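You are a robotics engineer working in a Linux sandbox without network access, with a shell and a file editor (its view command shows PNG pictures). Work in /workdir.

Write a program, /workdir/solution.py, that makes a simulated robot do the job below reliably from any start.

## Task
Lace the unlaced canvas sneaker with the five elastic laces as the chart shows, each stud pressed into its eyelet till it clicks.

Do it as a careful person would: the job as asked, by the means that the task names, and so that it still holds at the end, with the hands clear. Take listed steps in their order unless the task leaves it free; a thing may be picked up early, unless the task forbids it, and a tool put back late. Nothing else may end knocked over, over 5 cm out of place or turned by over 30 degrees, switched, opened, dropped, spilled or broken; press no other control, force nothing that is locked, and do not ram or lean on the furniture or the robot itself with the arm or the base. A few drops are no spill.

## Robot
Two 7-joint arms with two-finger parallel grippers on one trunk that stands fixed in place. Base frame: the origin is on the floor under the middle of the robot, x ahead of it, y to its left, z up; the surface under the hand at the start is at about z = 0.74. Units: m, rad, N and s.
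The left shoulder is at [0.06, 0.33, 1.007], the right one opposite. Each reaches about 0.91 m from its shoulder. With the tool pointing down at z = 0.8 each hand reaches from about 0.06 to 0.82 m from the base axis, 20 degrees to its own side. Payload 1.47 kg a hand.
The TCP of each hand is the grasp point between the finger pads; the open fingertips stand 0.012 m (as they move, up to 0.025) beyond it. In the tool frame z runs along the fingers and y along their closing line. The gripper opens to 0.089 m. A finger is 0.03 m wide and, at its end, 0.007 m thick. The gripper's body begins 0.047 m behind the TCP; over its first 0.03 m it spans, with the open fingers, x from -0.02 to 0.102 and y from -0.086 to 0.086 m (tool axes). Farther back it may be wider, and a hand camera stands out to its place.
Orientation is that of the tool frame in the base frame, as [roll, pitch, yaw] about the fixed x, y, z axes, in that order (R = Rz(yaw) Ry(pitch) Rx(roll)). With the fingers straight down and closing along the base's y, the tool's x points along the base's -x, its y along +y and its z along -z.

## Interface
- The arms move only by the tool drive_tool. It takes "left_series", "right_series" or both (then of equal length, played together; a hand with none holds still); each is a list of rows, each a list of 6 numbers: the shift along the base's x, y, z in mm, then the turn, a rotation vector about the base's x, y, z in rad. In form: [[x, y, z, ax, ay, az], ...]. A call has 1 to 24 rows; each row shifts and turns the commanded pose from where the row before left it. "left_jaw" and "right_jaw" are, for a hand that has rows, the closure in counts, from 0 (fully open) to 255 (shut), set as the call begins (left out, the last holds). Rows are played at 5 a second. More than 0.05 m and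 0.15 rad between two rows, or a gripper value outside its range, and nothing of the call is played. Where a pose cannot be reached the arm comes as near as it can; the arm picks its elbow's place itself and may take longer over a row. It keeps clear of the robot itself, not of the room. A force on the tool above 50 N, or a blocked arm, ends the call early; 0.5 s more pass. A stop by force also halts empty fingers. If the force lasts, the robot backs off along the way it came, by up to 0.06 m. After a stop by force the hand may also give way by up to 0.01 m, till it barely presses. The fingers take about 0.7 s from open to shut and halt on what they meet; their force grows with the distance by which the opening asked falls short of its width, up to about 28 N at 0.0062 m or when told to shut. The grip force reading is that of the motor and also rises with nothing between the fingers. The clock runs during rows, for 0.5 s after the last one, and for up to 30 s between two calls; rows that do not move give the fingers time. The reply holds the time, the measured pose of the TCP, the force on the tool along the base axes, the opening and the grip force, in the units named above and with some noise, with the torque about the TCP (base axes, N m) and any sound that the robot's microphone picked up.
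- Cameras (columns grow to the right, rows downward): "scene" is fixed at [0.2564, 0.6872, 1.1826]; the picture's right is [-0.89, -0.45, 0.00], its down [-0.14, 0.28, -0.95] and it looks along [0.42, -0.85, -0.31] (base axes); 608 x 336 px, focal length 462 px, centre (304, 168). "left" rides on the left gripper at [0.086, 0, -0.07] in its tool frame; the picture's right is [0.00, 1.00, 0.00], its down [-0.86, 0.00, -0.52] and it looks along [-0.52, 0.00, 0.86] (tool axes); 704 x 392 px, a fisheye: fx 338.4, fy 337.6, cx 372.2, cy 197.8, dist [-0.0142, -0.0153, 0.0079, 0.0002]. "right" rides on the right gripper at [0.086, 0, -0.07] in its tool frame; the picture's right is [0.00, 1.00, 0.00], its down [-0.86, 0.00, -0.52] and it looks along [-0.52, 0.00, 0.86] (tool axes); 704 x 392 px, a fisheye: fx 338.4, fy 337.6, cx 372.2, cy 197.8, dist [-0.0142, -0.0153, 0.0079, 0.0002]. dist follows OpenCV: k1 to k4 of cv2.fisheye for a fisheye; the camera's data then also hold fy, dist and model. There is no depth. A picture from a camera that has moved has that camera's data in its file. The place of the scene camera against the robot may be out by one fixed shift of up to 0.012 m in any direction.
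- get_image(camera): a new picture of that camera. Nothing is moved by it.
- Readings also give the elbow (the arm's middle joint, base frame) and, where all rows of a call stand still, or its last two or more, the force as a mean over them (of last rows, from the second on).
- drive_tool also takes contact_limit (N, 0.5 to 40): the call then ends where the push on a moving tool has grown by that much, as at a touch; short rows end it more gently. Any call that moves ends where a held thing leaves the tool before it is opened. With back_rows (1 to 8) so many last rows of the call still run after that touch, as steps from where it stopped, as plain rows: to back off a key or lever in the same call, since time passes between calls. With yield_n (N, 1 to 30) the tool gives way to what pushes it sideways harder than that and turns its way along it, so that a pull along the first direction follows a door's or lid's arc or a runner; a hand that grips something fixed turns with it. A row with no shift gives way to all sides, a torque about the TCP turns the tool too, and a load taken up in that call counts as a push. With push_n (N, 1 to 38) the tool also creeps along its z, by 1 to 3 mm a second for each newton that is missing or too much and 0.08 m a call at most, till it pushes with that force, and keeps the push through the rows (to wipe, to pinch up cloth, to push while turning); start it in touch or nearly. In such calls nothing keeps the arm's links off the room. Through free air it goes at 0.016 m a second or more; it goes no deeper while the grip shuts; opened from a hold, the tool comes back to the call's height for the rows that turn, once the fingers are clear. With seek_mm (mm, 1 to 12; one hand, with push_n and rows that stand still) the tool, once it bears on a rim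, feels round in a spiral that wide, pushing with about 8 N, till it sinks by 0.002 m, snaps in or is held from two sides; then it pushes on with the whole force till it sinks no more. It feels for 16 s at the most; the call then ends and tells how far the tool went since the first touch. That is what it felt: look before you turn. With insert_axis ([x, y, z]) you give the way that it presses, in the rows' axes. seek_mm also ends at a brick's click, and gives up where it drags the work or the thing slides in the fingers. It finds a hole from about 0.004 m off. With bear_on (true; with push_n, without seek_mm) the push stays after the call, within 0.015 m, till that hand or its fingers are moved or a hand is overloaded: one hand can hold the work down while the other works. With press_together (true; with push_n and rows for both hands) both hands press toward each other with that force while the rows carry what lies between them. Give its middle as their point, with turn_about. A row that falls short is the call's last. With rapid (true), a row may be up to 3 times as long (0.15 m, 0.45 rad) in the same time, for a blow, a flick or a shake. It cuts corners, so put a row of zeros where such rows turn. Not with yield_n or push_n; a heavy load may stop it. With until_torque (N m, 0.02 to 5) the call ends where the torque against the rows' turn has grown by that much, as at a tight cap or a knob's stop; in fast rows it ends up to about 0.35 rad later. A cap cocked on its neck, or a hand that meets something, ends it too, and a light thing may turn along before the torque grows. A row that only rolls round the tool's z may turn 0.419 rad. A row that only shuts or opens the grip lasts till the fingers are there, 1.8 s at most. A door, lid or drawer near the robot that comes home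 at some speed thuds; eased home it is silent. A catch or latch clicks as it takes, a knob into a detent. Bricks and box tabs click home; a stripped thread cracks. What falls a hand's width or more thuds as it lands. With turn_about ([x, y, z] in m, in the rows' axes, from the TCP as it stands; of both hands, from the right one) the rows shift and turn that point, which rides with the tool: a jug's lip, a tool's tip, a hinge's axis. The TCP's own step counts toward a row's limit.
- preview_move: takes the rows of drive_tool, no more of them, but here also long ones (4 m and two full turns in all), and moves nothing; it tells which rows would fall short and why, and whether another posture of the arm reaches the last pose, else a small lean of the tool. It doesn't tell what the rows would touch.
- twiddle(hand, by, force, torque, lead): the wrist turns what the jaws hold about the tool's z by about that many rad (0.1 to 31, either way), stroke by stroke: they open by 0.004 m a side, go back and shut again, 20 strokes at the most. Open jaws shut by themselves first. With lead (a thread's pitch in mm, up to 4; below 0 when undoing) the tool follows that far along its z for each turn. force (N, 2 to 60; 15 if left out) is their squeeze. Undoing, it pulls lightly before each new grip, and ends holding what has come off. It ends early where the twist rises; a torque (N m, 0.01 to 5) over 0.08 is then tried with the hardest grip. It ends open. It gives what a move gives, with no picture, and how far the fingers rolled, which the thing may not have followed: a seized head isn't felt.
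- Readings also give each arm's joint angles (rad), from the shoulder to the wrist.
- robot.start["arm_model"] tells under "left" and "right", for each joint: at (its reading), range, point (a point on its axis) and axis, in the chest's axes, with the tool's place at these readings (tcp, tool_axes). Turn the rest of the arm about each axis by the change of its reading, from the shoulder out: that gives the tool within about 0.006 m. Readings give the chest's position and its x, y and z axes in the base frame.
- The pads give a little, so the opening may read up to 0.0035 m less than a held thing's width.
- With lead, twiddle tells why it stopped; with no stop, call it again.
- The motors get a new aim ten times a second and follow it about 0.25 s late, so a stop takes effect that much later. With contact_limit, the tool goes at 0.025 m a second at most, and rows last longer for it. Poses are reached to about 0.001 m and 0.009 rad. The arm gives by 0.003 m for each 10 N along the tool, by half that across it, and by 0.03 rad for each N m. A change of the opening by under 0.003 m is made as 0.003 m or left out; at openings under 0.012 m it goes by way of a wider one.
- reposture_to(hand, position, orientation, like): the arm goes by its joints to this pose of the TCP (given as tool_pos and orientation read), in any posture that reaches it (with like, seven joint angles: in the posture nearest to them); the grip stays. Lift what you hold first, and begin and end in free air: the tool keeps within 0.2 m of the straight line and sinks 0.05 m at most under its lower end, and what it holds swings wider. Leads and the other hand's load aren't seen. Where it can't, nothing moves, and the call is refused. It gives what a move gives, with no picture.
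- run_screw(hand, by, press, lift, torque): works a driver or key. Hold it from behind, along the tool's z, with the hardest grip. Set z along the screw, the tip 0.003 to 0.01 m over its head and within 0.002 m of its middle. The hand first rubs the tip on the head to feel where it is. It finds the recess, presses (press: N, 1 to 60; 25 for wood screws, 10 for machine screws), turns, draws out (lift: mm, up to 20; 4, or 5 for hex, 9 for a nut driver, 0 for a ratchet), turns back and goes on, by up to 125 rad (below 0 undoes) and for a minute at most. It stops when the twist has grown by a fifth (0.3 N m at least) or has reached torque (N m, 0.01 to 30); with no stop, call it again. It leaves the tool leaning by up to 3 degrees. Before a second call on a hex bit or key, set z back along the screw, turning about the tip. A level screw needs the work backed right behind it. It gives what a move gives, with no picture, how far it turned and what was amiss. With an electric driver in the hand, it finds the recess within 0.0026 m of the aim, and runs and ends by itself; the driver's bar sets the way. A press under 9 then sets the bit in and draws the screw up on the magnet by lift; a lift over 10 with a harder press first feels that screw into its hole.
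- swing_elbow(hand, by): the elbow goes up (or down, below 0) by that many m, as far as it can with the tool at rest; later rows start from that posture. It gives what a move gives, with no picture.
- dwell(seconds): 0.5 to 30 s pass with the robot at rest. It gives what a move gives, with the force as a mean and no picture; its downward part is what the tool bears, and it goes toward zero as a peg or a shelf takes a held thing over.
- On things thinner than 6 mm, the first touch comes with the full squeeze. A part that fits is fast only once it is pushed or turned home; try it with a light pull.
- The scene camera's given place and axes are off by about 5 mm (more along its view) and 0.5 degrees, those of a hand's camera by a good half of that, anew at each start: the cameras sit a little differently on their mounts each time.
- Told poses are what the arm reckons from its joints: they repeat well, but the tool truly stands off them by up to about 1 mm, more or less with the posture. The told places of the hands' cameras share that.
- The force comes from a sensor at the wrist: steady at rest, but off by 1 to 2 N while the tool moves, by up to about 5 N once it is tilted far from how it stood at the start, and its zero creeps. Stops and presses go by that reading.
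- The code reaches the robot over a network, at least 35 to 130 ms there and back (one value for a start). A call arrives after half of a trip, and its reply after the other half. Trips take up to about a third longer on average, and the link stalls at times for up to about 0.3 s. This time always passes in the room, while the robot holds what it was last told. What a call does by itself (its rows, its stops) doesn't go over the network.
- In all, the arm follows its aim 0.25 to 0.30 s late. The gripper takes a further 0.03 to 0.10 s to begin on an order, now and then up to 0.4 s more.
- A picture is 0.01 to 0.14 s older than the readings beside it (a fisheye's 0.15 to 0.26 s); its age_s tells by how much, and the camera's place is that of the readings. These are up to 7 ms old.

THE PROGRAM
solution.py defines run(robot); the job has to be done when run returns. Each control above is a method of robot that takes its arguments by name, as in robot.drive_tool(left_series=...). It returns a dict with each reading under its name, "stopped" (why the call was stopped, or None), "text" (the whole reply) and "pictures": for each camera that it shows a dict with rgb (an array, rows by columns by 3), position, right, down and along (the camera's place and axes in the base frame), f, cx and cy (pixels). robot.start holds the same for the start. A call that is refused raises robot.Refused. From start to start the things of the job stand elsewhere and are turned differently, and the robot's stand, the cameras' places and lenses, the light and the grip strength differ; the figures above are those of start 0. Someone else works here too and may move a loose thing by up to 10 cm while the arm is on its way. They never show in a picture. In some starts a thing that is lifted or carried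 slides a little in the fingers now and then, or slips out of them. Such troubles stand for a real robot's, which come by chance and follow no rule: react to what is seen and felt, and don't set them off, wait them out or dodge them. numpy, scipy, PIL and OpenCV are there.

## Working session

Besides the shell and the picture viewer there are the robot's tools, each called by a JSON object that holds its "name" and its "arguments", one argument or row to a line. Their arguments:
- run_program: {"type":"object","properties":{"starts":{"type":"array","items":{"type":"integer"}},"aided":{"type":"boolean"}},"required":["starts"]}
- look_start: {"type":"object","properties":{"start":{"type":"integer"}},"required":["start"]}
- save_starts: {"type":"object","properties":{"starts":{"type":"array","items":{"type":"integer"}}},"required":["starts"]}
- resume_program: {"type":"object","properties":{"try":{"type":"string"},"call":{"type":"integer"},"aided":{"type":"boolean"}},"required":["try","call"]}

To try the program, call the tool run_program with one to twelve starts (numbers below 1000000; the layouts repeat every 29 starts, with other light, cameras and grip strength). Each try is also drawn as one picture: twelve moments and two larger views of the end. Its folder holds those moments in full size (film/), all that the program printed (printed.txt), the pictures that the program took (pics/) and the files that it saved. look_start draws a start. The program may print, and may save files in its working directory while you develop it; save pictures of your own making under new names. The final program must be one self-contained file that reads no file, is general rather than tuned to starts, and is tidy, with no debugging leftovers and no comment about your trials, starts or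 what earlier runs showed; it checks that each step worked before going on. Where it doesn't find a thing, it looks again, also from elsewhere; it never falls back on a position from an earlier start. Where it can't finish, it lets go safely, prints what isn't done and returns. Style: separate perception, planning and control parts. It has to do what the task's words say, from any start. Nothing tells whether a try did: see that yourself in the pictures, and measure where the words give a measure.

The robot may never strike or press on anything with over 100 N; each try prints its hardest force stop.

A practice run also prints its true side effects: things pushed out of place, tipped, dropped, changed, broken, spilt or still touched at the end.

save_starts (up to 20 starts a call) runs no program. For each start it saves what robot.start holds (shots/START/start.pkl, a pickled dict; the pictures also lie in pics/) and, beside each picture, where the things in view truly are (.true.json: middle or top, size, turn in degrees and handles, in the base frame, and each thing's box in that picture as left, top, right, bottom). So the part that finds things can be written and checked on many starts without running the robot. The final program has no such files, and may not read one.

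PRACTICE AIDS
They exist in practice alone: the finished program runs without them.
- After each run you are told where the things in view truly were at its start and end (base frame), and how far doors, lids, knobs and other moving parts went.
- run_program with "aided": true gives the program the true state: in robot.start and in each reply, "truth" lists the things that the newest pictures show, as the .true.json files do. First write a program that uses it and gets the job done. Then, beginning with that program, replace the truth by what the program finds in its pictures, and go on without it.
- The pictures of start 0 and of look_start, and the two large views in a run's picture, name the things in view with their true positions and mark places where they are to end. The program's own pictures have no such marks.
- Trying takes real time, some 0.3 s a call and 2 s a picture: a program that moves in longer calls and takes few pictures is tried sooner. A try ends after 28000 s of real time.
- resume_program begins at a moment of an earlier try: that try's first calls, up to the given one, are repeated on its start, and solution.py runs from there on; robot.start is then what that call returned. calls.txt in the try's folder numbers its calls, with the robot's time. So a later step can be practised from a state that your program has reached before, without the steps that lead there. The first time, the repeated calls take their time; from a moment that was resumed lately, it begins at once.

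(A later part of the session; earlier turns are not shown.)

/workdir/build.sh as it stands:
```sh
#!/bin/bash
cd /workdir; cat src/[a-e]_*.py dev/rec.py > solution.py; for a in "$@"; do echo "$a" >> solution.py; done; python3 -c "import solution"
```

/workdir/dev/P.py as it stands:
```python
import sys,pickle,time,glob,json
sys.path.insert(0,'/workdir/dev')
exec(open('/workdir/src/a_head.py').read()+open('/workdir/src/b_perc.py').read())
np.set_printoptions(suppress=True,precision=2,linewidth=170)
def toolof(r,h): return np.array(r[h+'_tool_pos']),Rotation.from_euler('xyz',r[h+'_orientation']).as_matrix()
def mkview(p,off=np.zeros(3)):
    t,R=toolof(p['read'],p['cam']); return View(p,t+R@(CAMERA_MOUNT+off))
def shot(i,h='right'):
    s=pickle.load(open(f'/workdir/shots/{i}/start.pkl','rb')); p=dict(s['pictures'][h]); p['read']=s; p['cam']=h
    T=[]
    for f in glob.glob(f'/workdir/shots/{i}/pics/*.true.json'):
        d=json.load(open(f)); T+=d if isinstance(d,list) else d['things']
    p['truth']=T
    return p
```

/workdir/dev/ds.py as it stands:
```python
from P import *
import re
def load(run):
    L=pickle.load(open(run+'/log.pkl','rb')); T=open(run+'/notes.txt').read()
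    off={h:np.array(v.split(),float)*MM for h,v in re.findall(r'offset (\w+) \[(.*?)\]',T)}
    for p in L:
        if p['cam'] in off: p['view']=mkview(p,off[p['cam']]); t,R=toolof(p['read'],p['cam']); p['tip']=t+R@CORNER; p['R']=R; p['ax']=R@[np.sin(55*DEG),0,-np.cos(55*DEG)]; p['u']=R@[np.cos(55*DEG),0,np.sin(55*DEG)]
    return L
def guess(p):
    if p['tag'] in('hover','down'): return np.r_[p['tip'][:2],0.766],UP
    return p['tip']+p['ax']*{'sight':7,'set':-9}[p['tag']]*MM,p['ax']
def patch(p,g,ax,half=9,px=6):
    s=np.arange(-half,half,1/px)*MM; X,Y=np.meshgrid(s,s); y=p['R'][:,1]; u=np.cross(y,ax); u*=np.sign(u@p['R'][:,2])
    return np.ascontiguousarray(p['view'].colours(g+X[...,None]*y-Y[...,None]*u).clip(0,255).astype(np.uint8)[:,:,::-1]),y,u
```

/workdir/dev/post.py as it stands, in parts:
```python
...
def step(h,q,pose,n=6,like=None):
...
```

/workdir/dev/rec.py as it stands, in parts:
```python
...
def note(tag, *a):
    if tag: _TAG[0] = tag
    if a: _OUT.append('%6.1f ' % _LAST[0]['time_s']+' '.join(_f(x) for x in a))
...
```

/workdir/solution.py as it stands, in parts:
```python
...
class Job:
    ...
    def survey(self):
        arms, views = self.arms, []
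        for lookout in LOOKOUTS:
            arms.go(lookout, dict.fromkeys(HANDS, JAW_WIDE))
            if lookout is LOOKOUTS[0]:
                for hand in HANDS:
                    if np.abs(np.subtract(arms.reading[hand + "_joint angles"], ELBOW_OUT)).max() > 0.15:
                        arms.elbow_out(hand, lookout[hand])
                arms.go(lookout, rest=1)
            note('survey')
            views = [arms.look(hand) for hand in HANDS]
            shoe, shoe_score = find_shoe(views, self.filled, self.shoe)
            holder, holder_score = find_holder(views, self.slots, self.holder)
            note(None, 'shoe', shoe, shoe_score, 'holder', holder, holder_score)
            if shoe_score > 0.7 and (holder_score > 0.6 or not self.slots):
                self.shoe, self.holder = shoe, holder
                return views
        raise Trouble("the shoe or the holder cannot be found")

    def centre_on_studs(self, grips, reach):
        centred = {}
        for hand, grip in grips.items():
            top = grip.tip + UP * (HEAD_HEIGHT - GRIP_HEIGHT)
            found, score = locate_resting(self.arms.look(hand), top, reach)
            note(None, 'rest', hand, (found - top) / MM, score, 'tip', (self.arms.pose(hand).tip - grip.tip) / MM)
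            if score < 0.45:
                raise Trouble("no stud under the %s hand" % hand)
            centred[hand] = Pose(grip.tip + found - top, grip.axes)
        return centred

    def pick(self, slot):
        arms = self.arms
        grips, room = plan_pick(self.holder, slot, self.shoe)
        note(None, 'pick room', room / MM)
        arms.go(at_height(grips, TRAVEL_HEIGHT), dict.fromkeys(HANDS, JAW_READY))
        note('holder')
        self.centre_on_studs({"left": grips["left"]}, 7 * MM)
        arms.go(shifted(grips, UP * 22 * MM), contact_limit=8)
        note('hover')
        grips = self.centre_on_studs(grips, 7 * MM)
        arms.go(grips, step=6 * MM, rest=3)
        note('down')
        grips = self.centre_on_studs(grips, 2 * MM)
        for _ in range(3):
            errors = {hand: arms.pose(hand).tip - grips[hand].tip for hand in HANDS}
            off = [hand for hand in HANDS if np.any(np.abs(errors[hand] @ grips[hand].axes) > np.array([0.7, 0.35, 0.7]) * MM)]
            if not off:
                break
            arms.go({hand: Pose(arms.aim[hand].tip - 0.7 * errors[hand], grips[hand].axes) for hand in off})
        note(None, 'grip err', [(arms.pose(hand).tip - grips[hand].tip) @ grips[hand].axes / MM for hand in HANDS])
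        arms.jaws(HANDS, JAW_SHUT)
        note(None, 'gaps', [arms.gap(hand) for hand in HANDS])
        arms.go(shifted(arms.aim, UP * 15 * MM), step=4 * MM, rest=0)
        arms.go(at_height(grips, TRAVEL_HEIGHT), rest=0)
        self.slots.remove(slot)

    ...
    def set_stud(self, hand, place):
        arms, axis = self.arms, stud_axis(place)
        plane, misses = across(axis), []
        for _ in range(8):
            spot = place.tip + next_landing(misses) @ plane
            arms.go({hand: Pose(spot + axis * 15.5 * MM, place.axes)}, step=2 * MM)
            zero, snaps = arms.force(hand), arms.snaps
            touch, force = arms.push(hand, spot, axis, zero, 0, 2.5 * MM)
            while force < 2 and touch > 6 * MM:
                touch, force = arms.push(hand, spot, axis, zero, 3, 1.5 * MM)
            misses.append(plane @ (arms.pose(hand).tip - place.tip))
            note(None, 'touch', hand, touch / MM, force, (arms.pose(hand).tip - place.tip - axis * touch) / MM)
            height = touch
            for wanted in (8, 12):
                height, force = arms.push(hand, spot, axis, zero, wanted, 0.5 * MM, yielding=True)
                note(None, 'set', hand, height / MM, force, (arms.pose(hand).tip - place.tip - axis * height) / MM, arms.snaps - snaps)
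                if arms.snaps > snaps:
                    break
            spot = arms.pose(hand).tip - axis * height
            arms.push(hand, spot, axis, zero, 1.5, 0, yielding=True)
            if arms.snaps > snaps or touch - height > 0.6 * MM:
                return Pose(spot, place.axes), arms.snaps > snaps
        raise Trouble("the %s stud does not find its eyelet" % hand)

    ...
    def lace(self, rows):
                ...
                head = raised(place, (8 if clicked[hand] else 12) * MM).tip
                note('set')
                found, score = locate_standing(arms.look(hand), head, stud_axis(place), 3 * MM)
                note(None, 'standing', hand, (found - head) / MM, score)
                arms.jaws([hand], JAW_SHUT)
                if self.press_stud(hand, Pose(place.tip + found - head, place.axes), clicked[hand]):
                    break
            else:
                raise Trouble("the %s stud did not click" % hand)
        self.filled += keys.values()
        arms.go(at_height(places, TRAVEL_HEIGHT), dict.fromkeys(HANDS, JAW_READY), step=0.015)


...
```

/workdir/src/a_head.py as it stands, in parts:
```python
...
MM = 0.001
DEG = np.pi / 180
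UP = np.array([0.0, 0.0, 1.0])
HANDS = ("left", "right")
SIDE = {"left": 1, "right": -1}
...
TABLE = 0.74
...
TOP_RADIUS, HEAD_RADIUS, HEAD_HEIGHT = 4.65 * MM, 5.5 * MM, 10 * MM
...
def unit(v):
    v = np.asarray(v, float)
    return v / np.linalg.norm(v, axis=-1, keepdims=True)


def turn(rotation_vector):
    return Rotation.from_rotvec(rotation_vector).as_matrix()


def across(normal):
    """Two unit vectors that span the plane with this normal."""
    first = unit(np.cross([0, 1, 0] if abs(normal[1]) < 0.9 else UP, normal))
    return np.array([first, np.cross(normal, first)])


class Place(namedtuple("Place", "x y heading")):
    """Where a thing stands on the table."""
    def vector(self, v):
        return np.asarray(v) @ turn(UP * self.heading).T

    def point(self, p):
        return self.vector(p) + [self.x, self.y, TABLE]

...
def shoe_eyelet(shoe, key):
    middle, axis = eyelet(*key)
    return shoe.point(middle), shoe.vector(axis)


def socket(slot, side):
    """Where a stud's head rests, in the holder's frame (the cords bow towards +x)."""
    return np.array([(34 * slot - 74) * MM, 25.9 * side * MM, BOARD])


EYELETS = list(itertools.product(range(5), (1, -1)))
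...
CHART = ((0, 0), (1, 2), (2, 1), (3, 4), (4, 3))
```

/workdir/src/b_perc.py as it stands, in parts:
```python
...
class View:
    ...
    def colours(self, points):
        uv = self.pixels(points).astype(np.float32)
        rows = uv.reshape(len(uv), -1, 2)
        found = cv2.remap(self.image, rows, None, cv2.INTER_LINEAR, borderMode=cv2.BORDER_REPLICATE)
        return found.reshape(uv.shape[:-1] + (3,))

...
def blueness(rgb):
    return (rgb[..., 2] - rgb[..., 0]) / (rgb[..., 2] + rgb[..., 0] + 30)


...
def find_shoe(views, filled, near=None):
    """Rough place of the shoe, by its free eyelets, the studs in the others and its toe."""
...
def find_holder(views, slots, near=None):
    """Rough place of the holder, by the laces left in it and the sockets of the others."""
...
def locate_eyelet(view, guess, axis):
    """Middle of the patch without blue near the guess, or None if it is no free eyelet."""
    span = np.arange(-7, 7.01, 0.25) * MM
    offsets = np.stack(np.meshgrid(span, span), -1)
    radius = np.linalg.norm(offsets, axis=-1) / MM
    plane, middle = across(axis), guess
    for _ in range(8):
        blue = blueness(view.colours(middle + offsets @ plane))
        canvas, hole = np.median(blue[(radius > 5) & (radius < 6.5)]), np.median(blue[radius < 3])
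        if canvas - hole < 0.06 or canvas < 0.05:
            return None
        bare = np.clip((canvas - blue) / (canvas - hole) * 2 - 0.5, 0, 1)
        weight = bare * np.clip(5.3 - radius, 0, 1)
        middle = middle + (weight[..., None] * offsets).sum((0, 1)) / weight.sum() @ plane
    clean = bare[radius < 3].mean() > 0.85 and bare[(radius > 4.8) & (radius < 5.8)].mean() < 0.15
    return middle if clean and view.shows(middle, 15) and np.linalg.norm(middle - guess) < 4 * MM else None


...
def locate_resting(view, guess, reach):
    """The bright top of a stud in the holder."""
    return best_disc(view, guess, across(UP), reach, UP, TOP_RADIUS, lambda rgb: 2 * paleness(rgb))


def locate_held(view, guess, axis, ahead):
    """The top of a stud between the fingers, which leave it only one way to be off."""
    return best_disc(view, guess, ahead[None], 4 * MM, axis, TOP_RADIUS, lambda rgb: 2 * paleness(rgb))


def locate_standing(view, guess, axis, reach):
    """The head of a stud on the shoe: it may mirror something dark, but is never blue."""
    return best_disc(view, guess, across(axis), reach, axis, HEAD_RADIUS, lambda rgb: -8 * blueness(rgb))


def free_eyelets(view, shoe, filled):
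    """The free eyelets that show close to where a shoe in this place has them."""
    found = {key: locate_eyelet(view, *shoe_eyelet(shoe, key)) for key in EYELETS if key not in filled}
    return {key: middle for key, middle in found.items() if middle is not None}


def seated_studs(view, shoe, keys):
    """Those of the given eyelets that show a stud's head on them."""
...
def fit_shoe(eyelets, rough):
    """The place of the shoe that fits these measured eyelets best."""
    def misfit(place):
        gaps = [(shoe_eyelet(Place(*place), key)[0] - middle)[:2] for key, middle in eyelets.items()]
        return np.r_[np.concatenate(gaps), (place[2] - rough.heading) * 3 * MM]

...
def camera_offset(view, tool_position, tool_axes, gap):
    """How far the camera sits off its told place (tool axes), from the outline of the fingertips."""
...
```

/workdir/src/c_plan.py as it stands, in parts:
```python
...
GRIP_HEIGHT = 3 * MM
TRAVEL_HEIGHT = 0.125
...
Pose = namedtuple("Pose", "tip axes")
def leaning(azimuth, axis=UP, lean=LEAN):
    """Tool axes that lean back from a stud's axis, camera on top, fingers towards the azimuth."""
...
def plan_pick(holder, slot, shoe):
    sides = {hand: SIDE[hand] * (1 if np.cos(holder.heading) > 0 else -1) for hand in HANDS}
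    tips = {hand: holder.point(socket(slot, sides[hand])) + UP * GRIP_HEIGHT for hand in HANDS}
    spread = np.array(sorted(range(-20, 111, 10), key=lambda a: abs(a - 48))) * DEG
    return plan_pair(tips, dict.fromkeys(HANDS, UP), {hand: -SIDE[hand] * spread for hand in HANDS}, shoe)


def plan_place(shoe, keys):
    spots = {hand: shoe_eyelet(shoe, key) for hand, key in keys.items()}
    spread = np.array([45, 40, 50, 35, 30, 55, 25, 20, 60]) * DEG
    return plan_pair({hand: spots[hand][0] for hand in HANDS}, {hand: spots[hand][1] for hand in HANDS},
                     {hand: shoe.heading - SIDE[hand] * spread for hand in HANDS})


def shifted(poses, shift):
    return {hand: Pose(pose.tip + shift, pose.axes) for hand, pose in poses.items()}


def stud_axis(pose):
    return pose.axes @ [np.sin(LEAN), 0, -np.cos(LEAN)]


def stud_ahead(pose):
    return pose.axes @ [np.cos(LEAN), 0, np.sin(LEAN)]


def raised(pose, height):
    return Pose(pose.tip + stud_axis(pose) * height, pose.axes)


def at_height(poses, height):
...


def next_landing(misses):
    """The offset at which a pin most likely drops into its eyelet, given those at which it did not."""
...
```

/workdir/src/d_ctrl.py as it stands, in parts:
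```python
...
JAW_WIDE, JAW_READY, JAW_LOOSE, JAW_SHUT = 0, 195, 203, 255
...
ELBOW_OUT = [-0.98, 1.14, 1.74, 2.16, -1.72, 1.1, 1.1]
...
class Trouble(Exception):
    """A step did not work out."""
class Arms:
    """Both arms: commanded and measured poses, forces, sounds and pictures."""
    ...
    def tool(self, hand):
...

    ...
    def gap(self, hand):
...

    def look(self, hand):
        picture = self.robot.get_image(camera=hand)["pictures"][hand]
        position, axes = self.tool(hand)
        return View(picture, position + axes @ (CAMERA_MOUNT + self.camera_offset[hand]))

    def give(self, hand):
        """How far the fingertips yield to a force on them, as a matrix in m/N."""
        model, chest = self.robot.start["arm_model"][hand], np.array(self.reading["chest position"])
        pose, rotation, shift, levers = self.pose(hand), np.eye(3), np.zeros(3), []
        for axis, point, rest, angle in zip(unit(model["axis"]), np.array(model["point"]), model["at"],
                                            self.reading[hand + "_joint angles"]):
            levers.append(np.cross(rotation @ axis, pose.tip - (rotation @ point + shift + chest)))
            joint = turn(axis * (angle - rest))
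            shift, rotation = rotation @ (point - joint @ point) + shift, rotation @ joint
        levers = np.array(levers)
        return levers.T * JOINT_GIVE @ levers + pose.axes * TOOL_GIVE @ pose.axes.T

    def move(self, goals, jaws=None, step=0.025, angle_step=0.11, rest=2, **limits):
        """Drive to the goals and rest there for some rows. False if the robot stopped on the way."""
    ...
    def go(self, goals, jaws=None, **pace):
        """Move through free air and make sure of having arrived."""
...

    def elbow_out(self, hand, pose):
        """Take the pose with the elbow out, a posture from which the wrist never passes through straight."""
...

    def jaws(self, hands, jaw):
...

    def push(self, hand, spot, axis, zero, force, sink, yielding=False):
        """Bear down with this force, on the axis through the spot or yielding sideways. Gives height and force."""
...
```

```bash
cd /workdir/dev && cat > t6.py <<'EOF'
from ds import *
for run in sorted(glob.glob(sys.argv[1])):
    L=load(run); S=[p for p in L if p['tag']=='sight']; A=[p for p in L if p['tag']=='above']
    fits=re.findall(r'fit \w+ \((.*?)\)',open(run+'/notes.txt').read()); out={h:[] for h in HANDS}
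    for i,(s,a,f) in enumerate(zip(S,A,fits)):
        x,y,hd=map(float,f.split()); shoe=Place(x,y,hd*DEG)
        filled=[(r,sd) for rows in CHART[:i//2] for r,sd in zip(rows,(1,-1))]
        e1=free_eyelets(s['view'],shoe,filled); e2=free_eyelets(a['view'],shoe,filled)
        for k in e1:
            if k in e2:
                d1,d2=unit(e1[k]-s['view'].position),unit(e2[k]-a['view'].position)
                t=np.linalg.lstsq(np.c_[d1,-d2],e2[k]-e1[k],rcond=None)[0]; out[s['cam']].append([(d1*t[0])[2]/MM,*((e2[k]-e1[k])@turn(UP*shoe.heading))[:2]/MM])
    for h in HANDS:
        if out[h]: print(run[-2:],h,len(out[h]),np.mean(out[h],0),np.std(out[h],0))
EOF
python3 t6.py '/workdir/runs/02[12]*'
```

```text
39 left 6 [-1.02  0.34  0.07] [0.71 0.26 0.28]
39 right 6 [-1.31  0.46 -0.19] [0.45 0.16 0.29]
54 left 2 [-2.11  0.75  0.03] [0.47 0.12 0.01]
54 right 2 [-0.2   0.09  0.07] [0.26 0.09 0.15]
56 left 6 [ 0.29 -0.12  0.25] [0.32 0.13 0.09]
56 right 7 [-0.54  0.28  0.9 ] [0.39 0.11 0.16]
39 left 6 [-0.69  0.21  0.24] [0.71 0.26 0.12]
39 right 5 [-1.46  0.48 -0.37] [0.51 0.16 0.27]
54 left 5 [-1.78  0.59  0.12] [0.66 0.2  0.2 ]
54 right 6 [-0.54  0.18  0.04] [0.35 0.12 0.27]
56 left 7 [ 0.58 -0.22  0.29] [0.49 0.17 0.18]
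56 right 5 [-0.82  0.34  0.58] [0.63 0.21 0.16]
```

```bash
cd /workdir && python3 - <<'EOF'
s=open('src/b_perc.py').read()
s=s.replace('''    found = {key: locate_eyelet(view, *shoe_eyelet(shoe, key)) for key in EYELETS if key not in filled}
    return {key: middle for key, middle in found.items() if middle is not None}
''','''    found = [(key, locate_eyelet(view, *shoe_eyelet(shoe, key))) for key in EYELETS if key not in filled]
    return [(key, middle) for key, middle in found if middle is not None]
''').replace('for key, middle in eyelets.items()]','for key, middle in eyelets]')
s=s.replace('plane, middle = across(axis), guess\n    for _ in range(8):\n        blue = blueness(view.colours(middle + offsets @ plane))','plane, middle = across(axis), guess\n    for _ in range(8):\n        blue = blueness(view.colours(middle - axis * MM + offsets @ plane))')
open('src/b_perc.py','w').write(s)
EOF
cat > src/e_job.py <<'EOF'


# ------------------------------------------------------------------- the job

def overhead(x, ys, height):
    return {hand: Pose(np.array([x, y, TABLE + height]), leaning(-SIDE[hand] * 15 * DEG, lean=38 * DEG))
            for hand, y in zip(HANDS, ys)}


HOME = overhead(0.50, (0.22, -0.22), 0.22)
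LOOKOUTS = (overhead(0.60, (0.12, -0.11), 0.19), overhead(0.68, (0.07, -0.16), 0.21),
            overhead(0.54, (0.19, -0.04), 0.21), overhead(0.58, (0.02, -0.21), 0.24))

# Force (N) and the fingertips' offset ahead and aside (mm): nearly straight first, then rocking a stud that sticks.
PRESSES = [(10, 0, 0), (13, -0.4, 0), (16, -0.8, 0), (18, -0.8, 0)] + [
    (force, ahead, aside) for force in (20, 26, 32, 38) for ahead, aside in ((-1.5, 0), (0, 1), (0, -1), (0.5, 0))] + [(5, 0, 0)]


def moved(a, b):
    return np.hypot(a.x - b.x, a.y - b.y) + 0.16 * abs(np.sin((a.heading - b.heading) / 2))


class Job:
    def __init__(self, robot):
        self.arms = Arms(robot)
        self.shoe = self.holder = None
        self.slots = list(range(len(CHART)))
        self.filled = []

    def prepare(self):
        arms = self.arms
        arms.go({hand: Pose(np.array([0.45, 0.26 * SIDE[hand], TABLE + 0.27]), arms.aim[hand].axes) for hand in HANDS},
                dict.fromkeys(HANDS, JAW_READY))
        for hand in HANDS:
            arms.elbow_out(hand, HOME[hand])
        arms.go(HOME)
        for hand in HANDS:
            note('calib')
            arms.camera_offset[hand], score = camera_offset(arms.look(hand), *arms.tool(hand), arms.gap(hand))
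            note(None, 'offset', hand, arms.camera_offset[hand] / MM, score)

    def rise(self):
        self.arms.move(at_height(self.arms.aim, max(TRAVEL_HEIGHT, min(pose.tip[2] for pose in self.arms.aim.values()) - TABLE)), step=0.015, rest=0)

    def attempt(self, step, *args):
        for left in (3, 2, 1, 0):
            try:
                return step(*args)
            except Trouble as trouble:
                note(None, 'TROUBLE', trouble)
                if not left:
                    raise
                self.rise()

    def survey(self):
        arms, views = self.arms, []
        for lookout in LOOKOUTS:
            arms.go(lookout, dict.fromkeys(HANDS, JAW_WIDE))
            if lookout is LOOKOUTS[0]:
                for hand in HANDS:
                    if np.abs(np.subtract(arms.reading[hand + "_joint angles"], ELBOW_OUT)).max() > 0.15:
                        arms.elbow_out(hand, lookout[hand])
                        arms.go(lookout, rest=1)
            note('survey')
            views = [arms.look(hand) for hand in HANDS]
            shoe, shoe_score = find_shoe(views, self.filled, self.shoe)
            holder, holder_score = find_holder(views, self.slots, self.holder)
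            note(None, 'shoe', shoe, shoe_score, 'holder', holder, holder_score)
            if shoe_score > 0.7 and (holder_score > 0.6 or not self.slots):
                self.shoe, self.holder = shoe, holder
                return views
        raise Trouble("the shoe or the holder cannot be found")

    def centre_on_studs(self, grips, reach):
        centred = {}
        for hand, grip in grips.items():
            top = grip.tip + UP * (HEAD_HEIGHT - GRIP_HEIGHT)
            found, score = locate_resting(self.arms.look(hand), top, reach)
            note(None, 'rest', hand, (found - top) / MM, score, 'tip', (self.arms.pose(hand).tip - grip.tip) / MM)
            if score < 0.45:
                raise Trouble("no stud under the %s hand" % hand)
            centred[hand] = Pose(grip.tip + found - top, grip.axes)
        return centred

    def pick(self):
        arms = self.arms
        self.survey()
        slot = min(self.slots, key=lambda slot: self.holder.point(socket(slot, 0))[0])
        grips, room = plan_pick(self.holder, slot, self.shoe)
        note(None, 'pick room', room / MM)
        arms.go(at_height(grips, TRAVEL_HEIGHT), dict.fromkeys(HANDS, JAW_READY))
        note('holder')
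        self.centre_on_studs({"left": grips["left"]}, 7 * MM)
        arms.go(shifted(grips, UP * 22 * MM), contact_limit=8)
        note('hover')
        grips = self.centre_on_studs(grips, 7 * MM)
        arms.go(grips, step=6 * MM, rest=3)
        note('down')
        grips = self.centre_on_studs(grips, 2 * MM)
        for _ in range(3):
            errors = {hand: arms.pose(hand).tip - grips[hand].tip for hand in HANDS}
            off = [hand for hand in HANDS if np.any(np.abs(errors[hand] @ grips[hand].axes) > np.array([0.7, 0.35, 0.7]) * MM)]
            if not off:
                break
            arms.go({hand: Pose(arms.aim[hand].tip - 0.7 * errors[hand], grips[hand].axes) for hand in off})
        note(None, 'grip err', [(arms.pose(hand).tip - grips[hand].tip) @ grips[hand].axes / MM for hand in HANDS])
        arms.jaws(HANDS, JAW_SHUT)
        note(None, 'gaps', [arms.gap(hand) for hand in HANDS])
        if not all(arms.holds(hand) for hand in HANDS):
            arms.jaws(HANDS, JAW_READY)
            raise Trouble("the fingers missed a stud")
        return slot

    def lift(self, slot):
        arms = self.arms
        self.slots.remove(slot)
        arms.go(shifted(arms.aim, UP * 15 * MM), step=4 * MM, rest=0)
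        self.rise()

    def sight(self, keys):
        arms = self.arms
        for dy, height in ((0, 0), (0, 0), (0, 0.07), (0.06, 0.07), (-0.06, 0.07), (0, 0), (0, 0)):
            places, room = plan_place(self.shoe, keys)
            arms.go(at_height(shifted(places, self.shoe.vector([-0.055, dy, 0])), TRAVEL_HEIGHT + height), step=0.02, angle_step=0.08, rest=3)
            note('sight')
            views = {hand: arms.look(hand) for hand in HANDS}
            shoe, score = find_shoe(views.values(), self.filled, self.shoe)
            note(None, 'shoe', shoe, score, 'room', room / MM)
            if score > 0.65:
                shift, self.shoe = moved(self.shoe, shoe), shoe
                if shift < 10 * MM:
                    return views
        raise Trouble("the shoe cannot be found")

    def take_aim(self, keys):
        arms = self.arms
        views = self.sight(keys)
        if not all(arms.holds(hand) for hand in HANDS):
            raise Lost("a stud is lost")
        seen = {hand: free_eyelets(views[hand], self.shoe, self.filled) for hand in HANDS}
        if not all(seen.values()):
            raise Trouble("no free eyelet shows")
        self.shoe = fit_shoe(seen["left"] + seen["right"], self.shoe)
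        places, _ = plan_place(self.shoe, keys)
        arms.go({hand: raised(place, 38 * MM) for hand, place in places.items()}, step=0.015)
        for hand, place in places.items():
            note('above')
            view = arms.look(hand)
            again = free_eyelets(view, self.shoe, self.filled)
            if len(again) + len(seated_studs(view, self.shoe, self.filled)) < 2:
                raise Trouble("the shoe is no longer where it was")
            shoe = fit_shoe(seen[hand] + again, self.shoe)
            pose = arms.pose(hand)
            top = raised(pose, HEAD_HEIGHT - GRIP_HEIGHT).tip
            found, score = locate_held(view, top, stud_axis(pose), stud_ahead(pose))
            off = (found - top) @ stud_ahead(pose)
            note(None, 'fit', hand, shoe, len(seen[hand]), len(again), 'held', off / MM, score, arms.gap(hand))
            places[hand] = Pose(shoe_eyelet(shoe, keys[hand])[0] - stud_ahead(place) * off, place.axes)
        return places

    def set_stud(self, hand, place):
        arms, axis = self.arms, stud_axis(place)
        plane, misses = across(axis), []
        for _ in range(10):
            spot = place.tip + next_landing(misses) @ plane
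            arms.go({hand: Pose(spot + axis * 15.5 * MM, place.axes)}, step=2 * MM)
            zero, snaps = arms.force(hand), arms.snaps
            touch, force = arms.push(hand, spot, axis, zero, 0, 2.5 * MM)
            while force < 2 and touch > 6 * MM:
                touch, force = arms.push(hand, spot, axis, zero, 3, 1.5 * MM)
            misses.append(plane @ (arms.pose(hand).tip - place.tip))
            note(None, 'touch', hand, touch / MM, force, (arms.pose(hand).tip - place.tip - axis * touch) / MM)
            height = touch
            for wanted in (8, 12):
                height, force = arms.push(hand, spot, axis, zero, wanted, 0.5 * MM, yielding=True)
                note(None, 'set', hand, height / MM, force, (arms.pose(hand).tip - place.tip - axis * height) / MM, arms.snaps - snaps)
                if arms.snaps > snaps:
                    break
            spot = arms.pose(hand).tip - axis * height
            arms.push(hand, spot, axis, zero, 1.5, 0, yielding=True)
            if arms.snaps > snaps or touch - height > 0.6 * MM:
                return Pose(spot, place.axes), arms.snaps > snaps
        raise Trouble("the %s stud does not find its eyelet" % hand)

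    def press_stud(self, hand, place, clicked):
        arms, axis = self.arms, stud_axis(place)
        arms.go({hand: raised(place, (13 if clicked else 18) * MM)}, step=2.5 * MM)
        zero, snaps = arms.force(hand), arms.snaps
        height, force = arms.push(hand, place.tip, axis, zero, 5, 2 * MM)
        for wanted, ahead, aside in PRESSES:
            off = arms.pose(hand).tip - place.tip - axis * height
            note(None, 'press', hand, height / MM, force, np.array([off @ stud_ahead(place), off @ place.axes[:, 1], 0]) / MM)
            if arms.snaps > snaps or arms.reading["stopped"] or (clicked and force > 6):
                break
            spot = place.tip + (stud_ahead(place) * ahead + place.axes[:, 1] * aside) * MM
            height, force = arms.push(hand, spot, axis, zero, wanted, 0.3 * MM)
        note(None, 'snap', arms.snaps - snaps, arms.reading["stopped"])
        arms.move({hand: raised(place, 24 * MM)}, step=6 * MM, rest=1)
        return arms.snaps > snaps or (clicked and height < HEAD_HEIGHT + 1.5 * MM)

    def lace(self, rows):
        arms = self.arms
        keys = {hand: (row, SIDE[hand]) for hand, row in zip(HANDS, rows)}
        self.lift(self.attempt(self.pick))
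        places = self.attempt(self.take_aim, keys)
        arms.go({hand: raised(place, 20 * MM) for hand, place in places.items()}, step=5 * MM, rest=0)
        clicked = {}
        for hand in HANDS:
            places[hand], clicked[hand] = self.set_stud(hand, places[hand])
        for hand in HANDS:
            for _ in range(3):
                arms.jaws(HANDS, JAW_LOOSE)
                arms.go({hand: raised(place, 24 * MM) for hand, place in places.items()}, step=4 * MM)
                place = places[hand]
                head = raised(place, (7 if clicked[hand] else 11) * MM).tip
                note('set')
                found, score = locate_standing(arms.look(hand), head, stud_axis(place), 3 * MM)
                note(None, 'standing', hand, (found - head) / MM, score)
                arms.jaws([hand], JAW_SHUT)
                if self.press_stud(hand, Pose(place.tip + found - head, place.axes), clicked[hand]):
                    break
            else:
                raise Trouble("the %s stud did not click" % hand)
        self.filled += keys.values()
        self.rise()


class Lost(Exception):
    pass


def run(robot):
    job = Job(robot)
    job.prepare()
    for rows in CHART:
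        job.lace(rows)
    views = job.survey()
    note(None, 'final', [(len(seated_studs(view, job.shoe, EYELETS)), len(free_eyelets(view, job.shoe, []))) for view in views])
    job.arms.go(HOME)
EOF
python3 - <<'EOF'
s=open('/workdir/src/d_ctrl.py').read()
s=s.replace('''    def look(self''','''    def holds(self, hand):
        return 9 * MM < self.gap(hand) < 13.5 * MM

    def look(self''')
open('/workdir/src/d_ctrl.py','w').write(s)
EOF
cat > dev/brief.py <<'EOF'
import sys,re,glob,numpy as np
for f in sorted(glob.glob(sys.argv[1]+'/notes.txt')):
    T=open(f).read(); W=[l.replace('[',' ').replace(']',' ').split() for l in T.split('\n')]
    n=lambda k:[w for w in W if len(w)>2 and w[1]==k]
    P=[];F=[]
    for w in W:
        if len(w)>4 and w[1]=='press': P.append(float(w[4]))
        if len(w)>2 and w[1]=='snap': F.append('%.0f'%max(P)+('' if w[2]!='0' else '-')+('' if w[3]=='None' else 'S')); P=[]
    held=[float(w[w.index('held')+1]) for w in n('fit')]
    sc=[float(x) for x in re.findall(r'shoe \(.*?\) (\S+)',T)]; hs=[float(x) for x in re.findall(r'holder \(.*?\) (\S+)',T)]
    mn=lambda a:'%.2f'%min(a) if len(a) else '-'
    print(f.split('/')[-2][4:],'cal',mn([float(w[-1]) for w in n('offset')]),'shoe',mn(sc),'hold',mn(hs),'rest',mn([float(w[6]) for w in n('rest')]),'stand',mn([float(w[6]) for w in n('standing')]),'room',mn([float(w[3]) for w in n('pick')]),
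      'held %.1f..%.1f'%(min(held),max(held)) if held else '','touch',len(n('touch')),'F',' '.join(F),*re.findall(r'final (.*)',T))
    for l in T.split('\n'):
        if 'TROUBLE' in l or 'Trouble:' in l or 'Error' in l or 'Lost' in l or (' call ' in l and 'pic' not in l and l.split('[',1)[-1]!='heard: snap]'): print('     ',l[:230])
EOF
./build.sh
```

```text
(no output)
```

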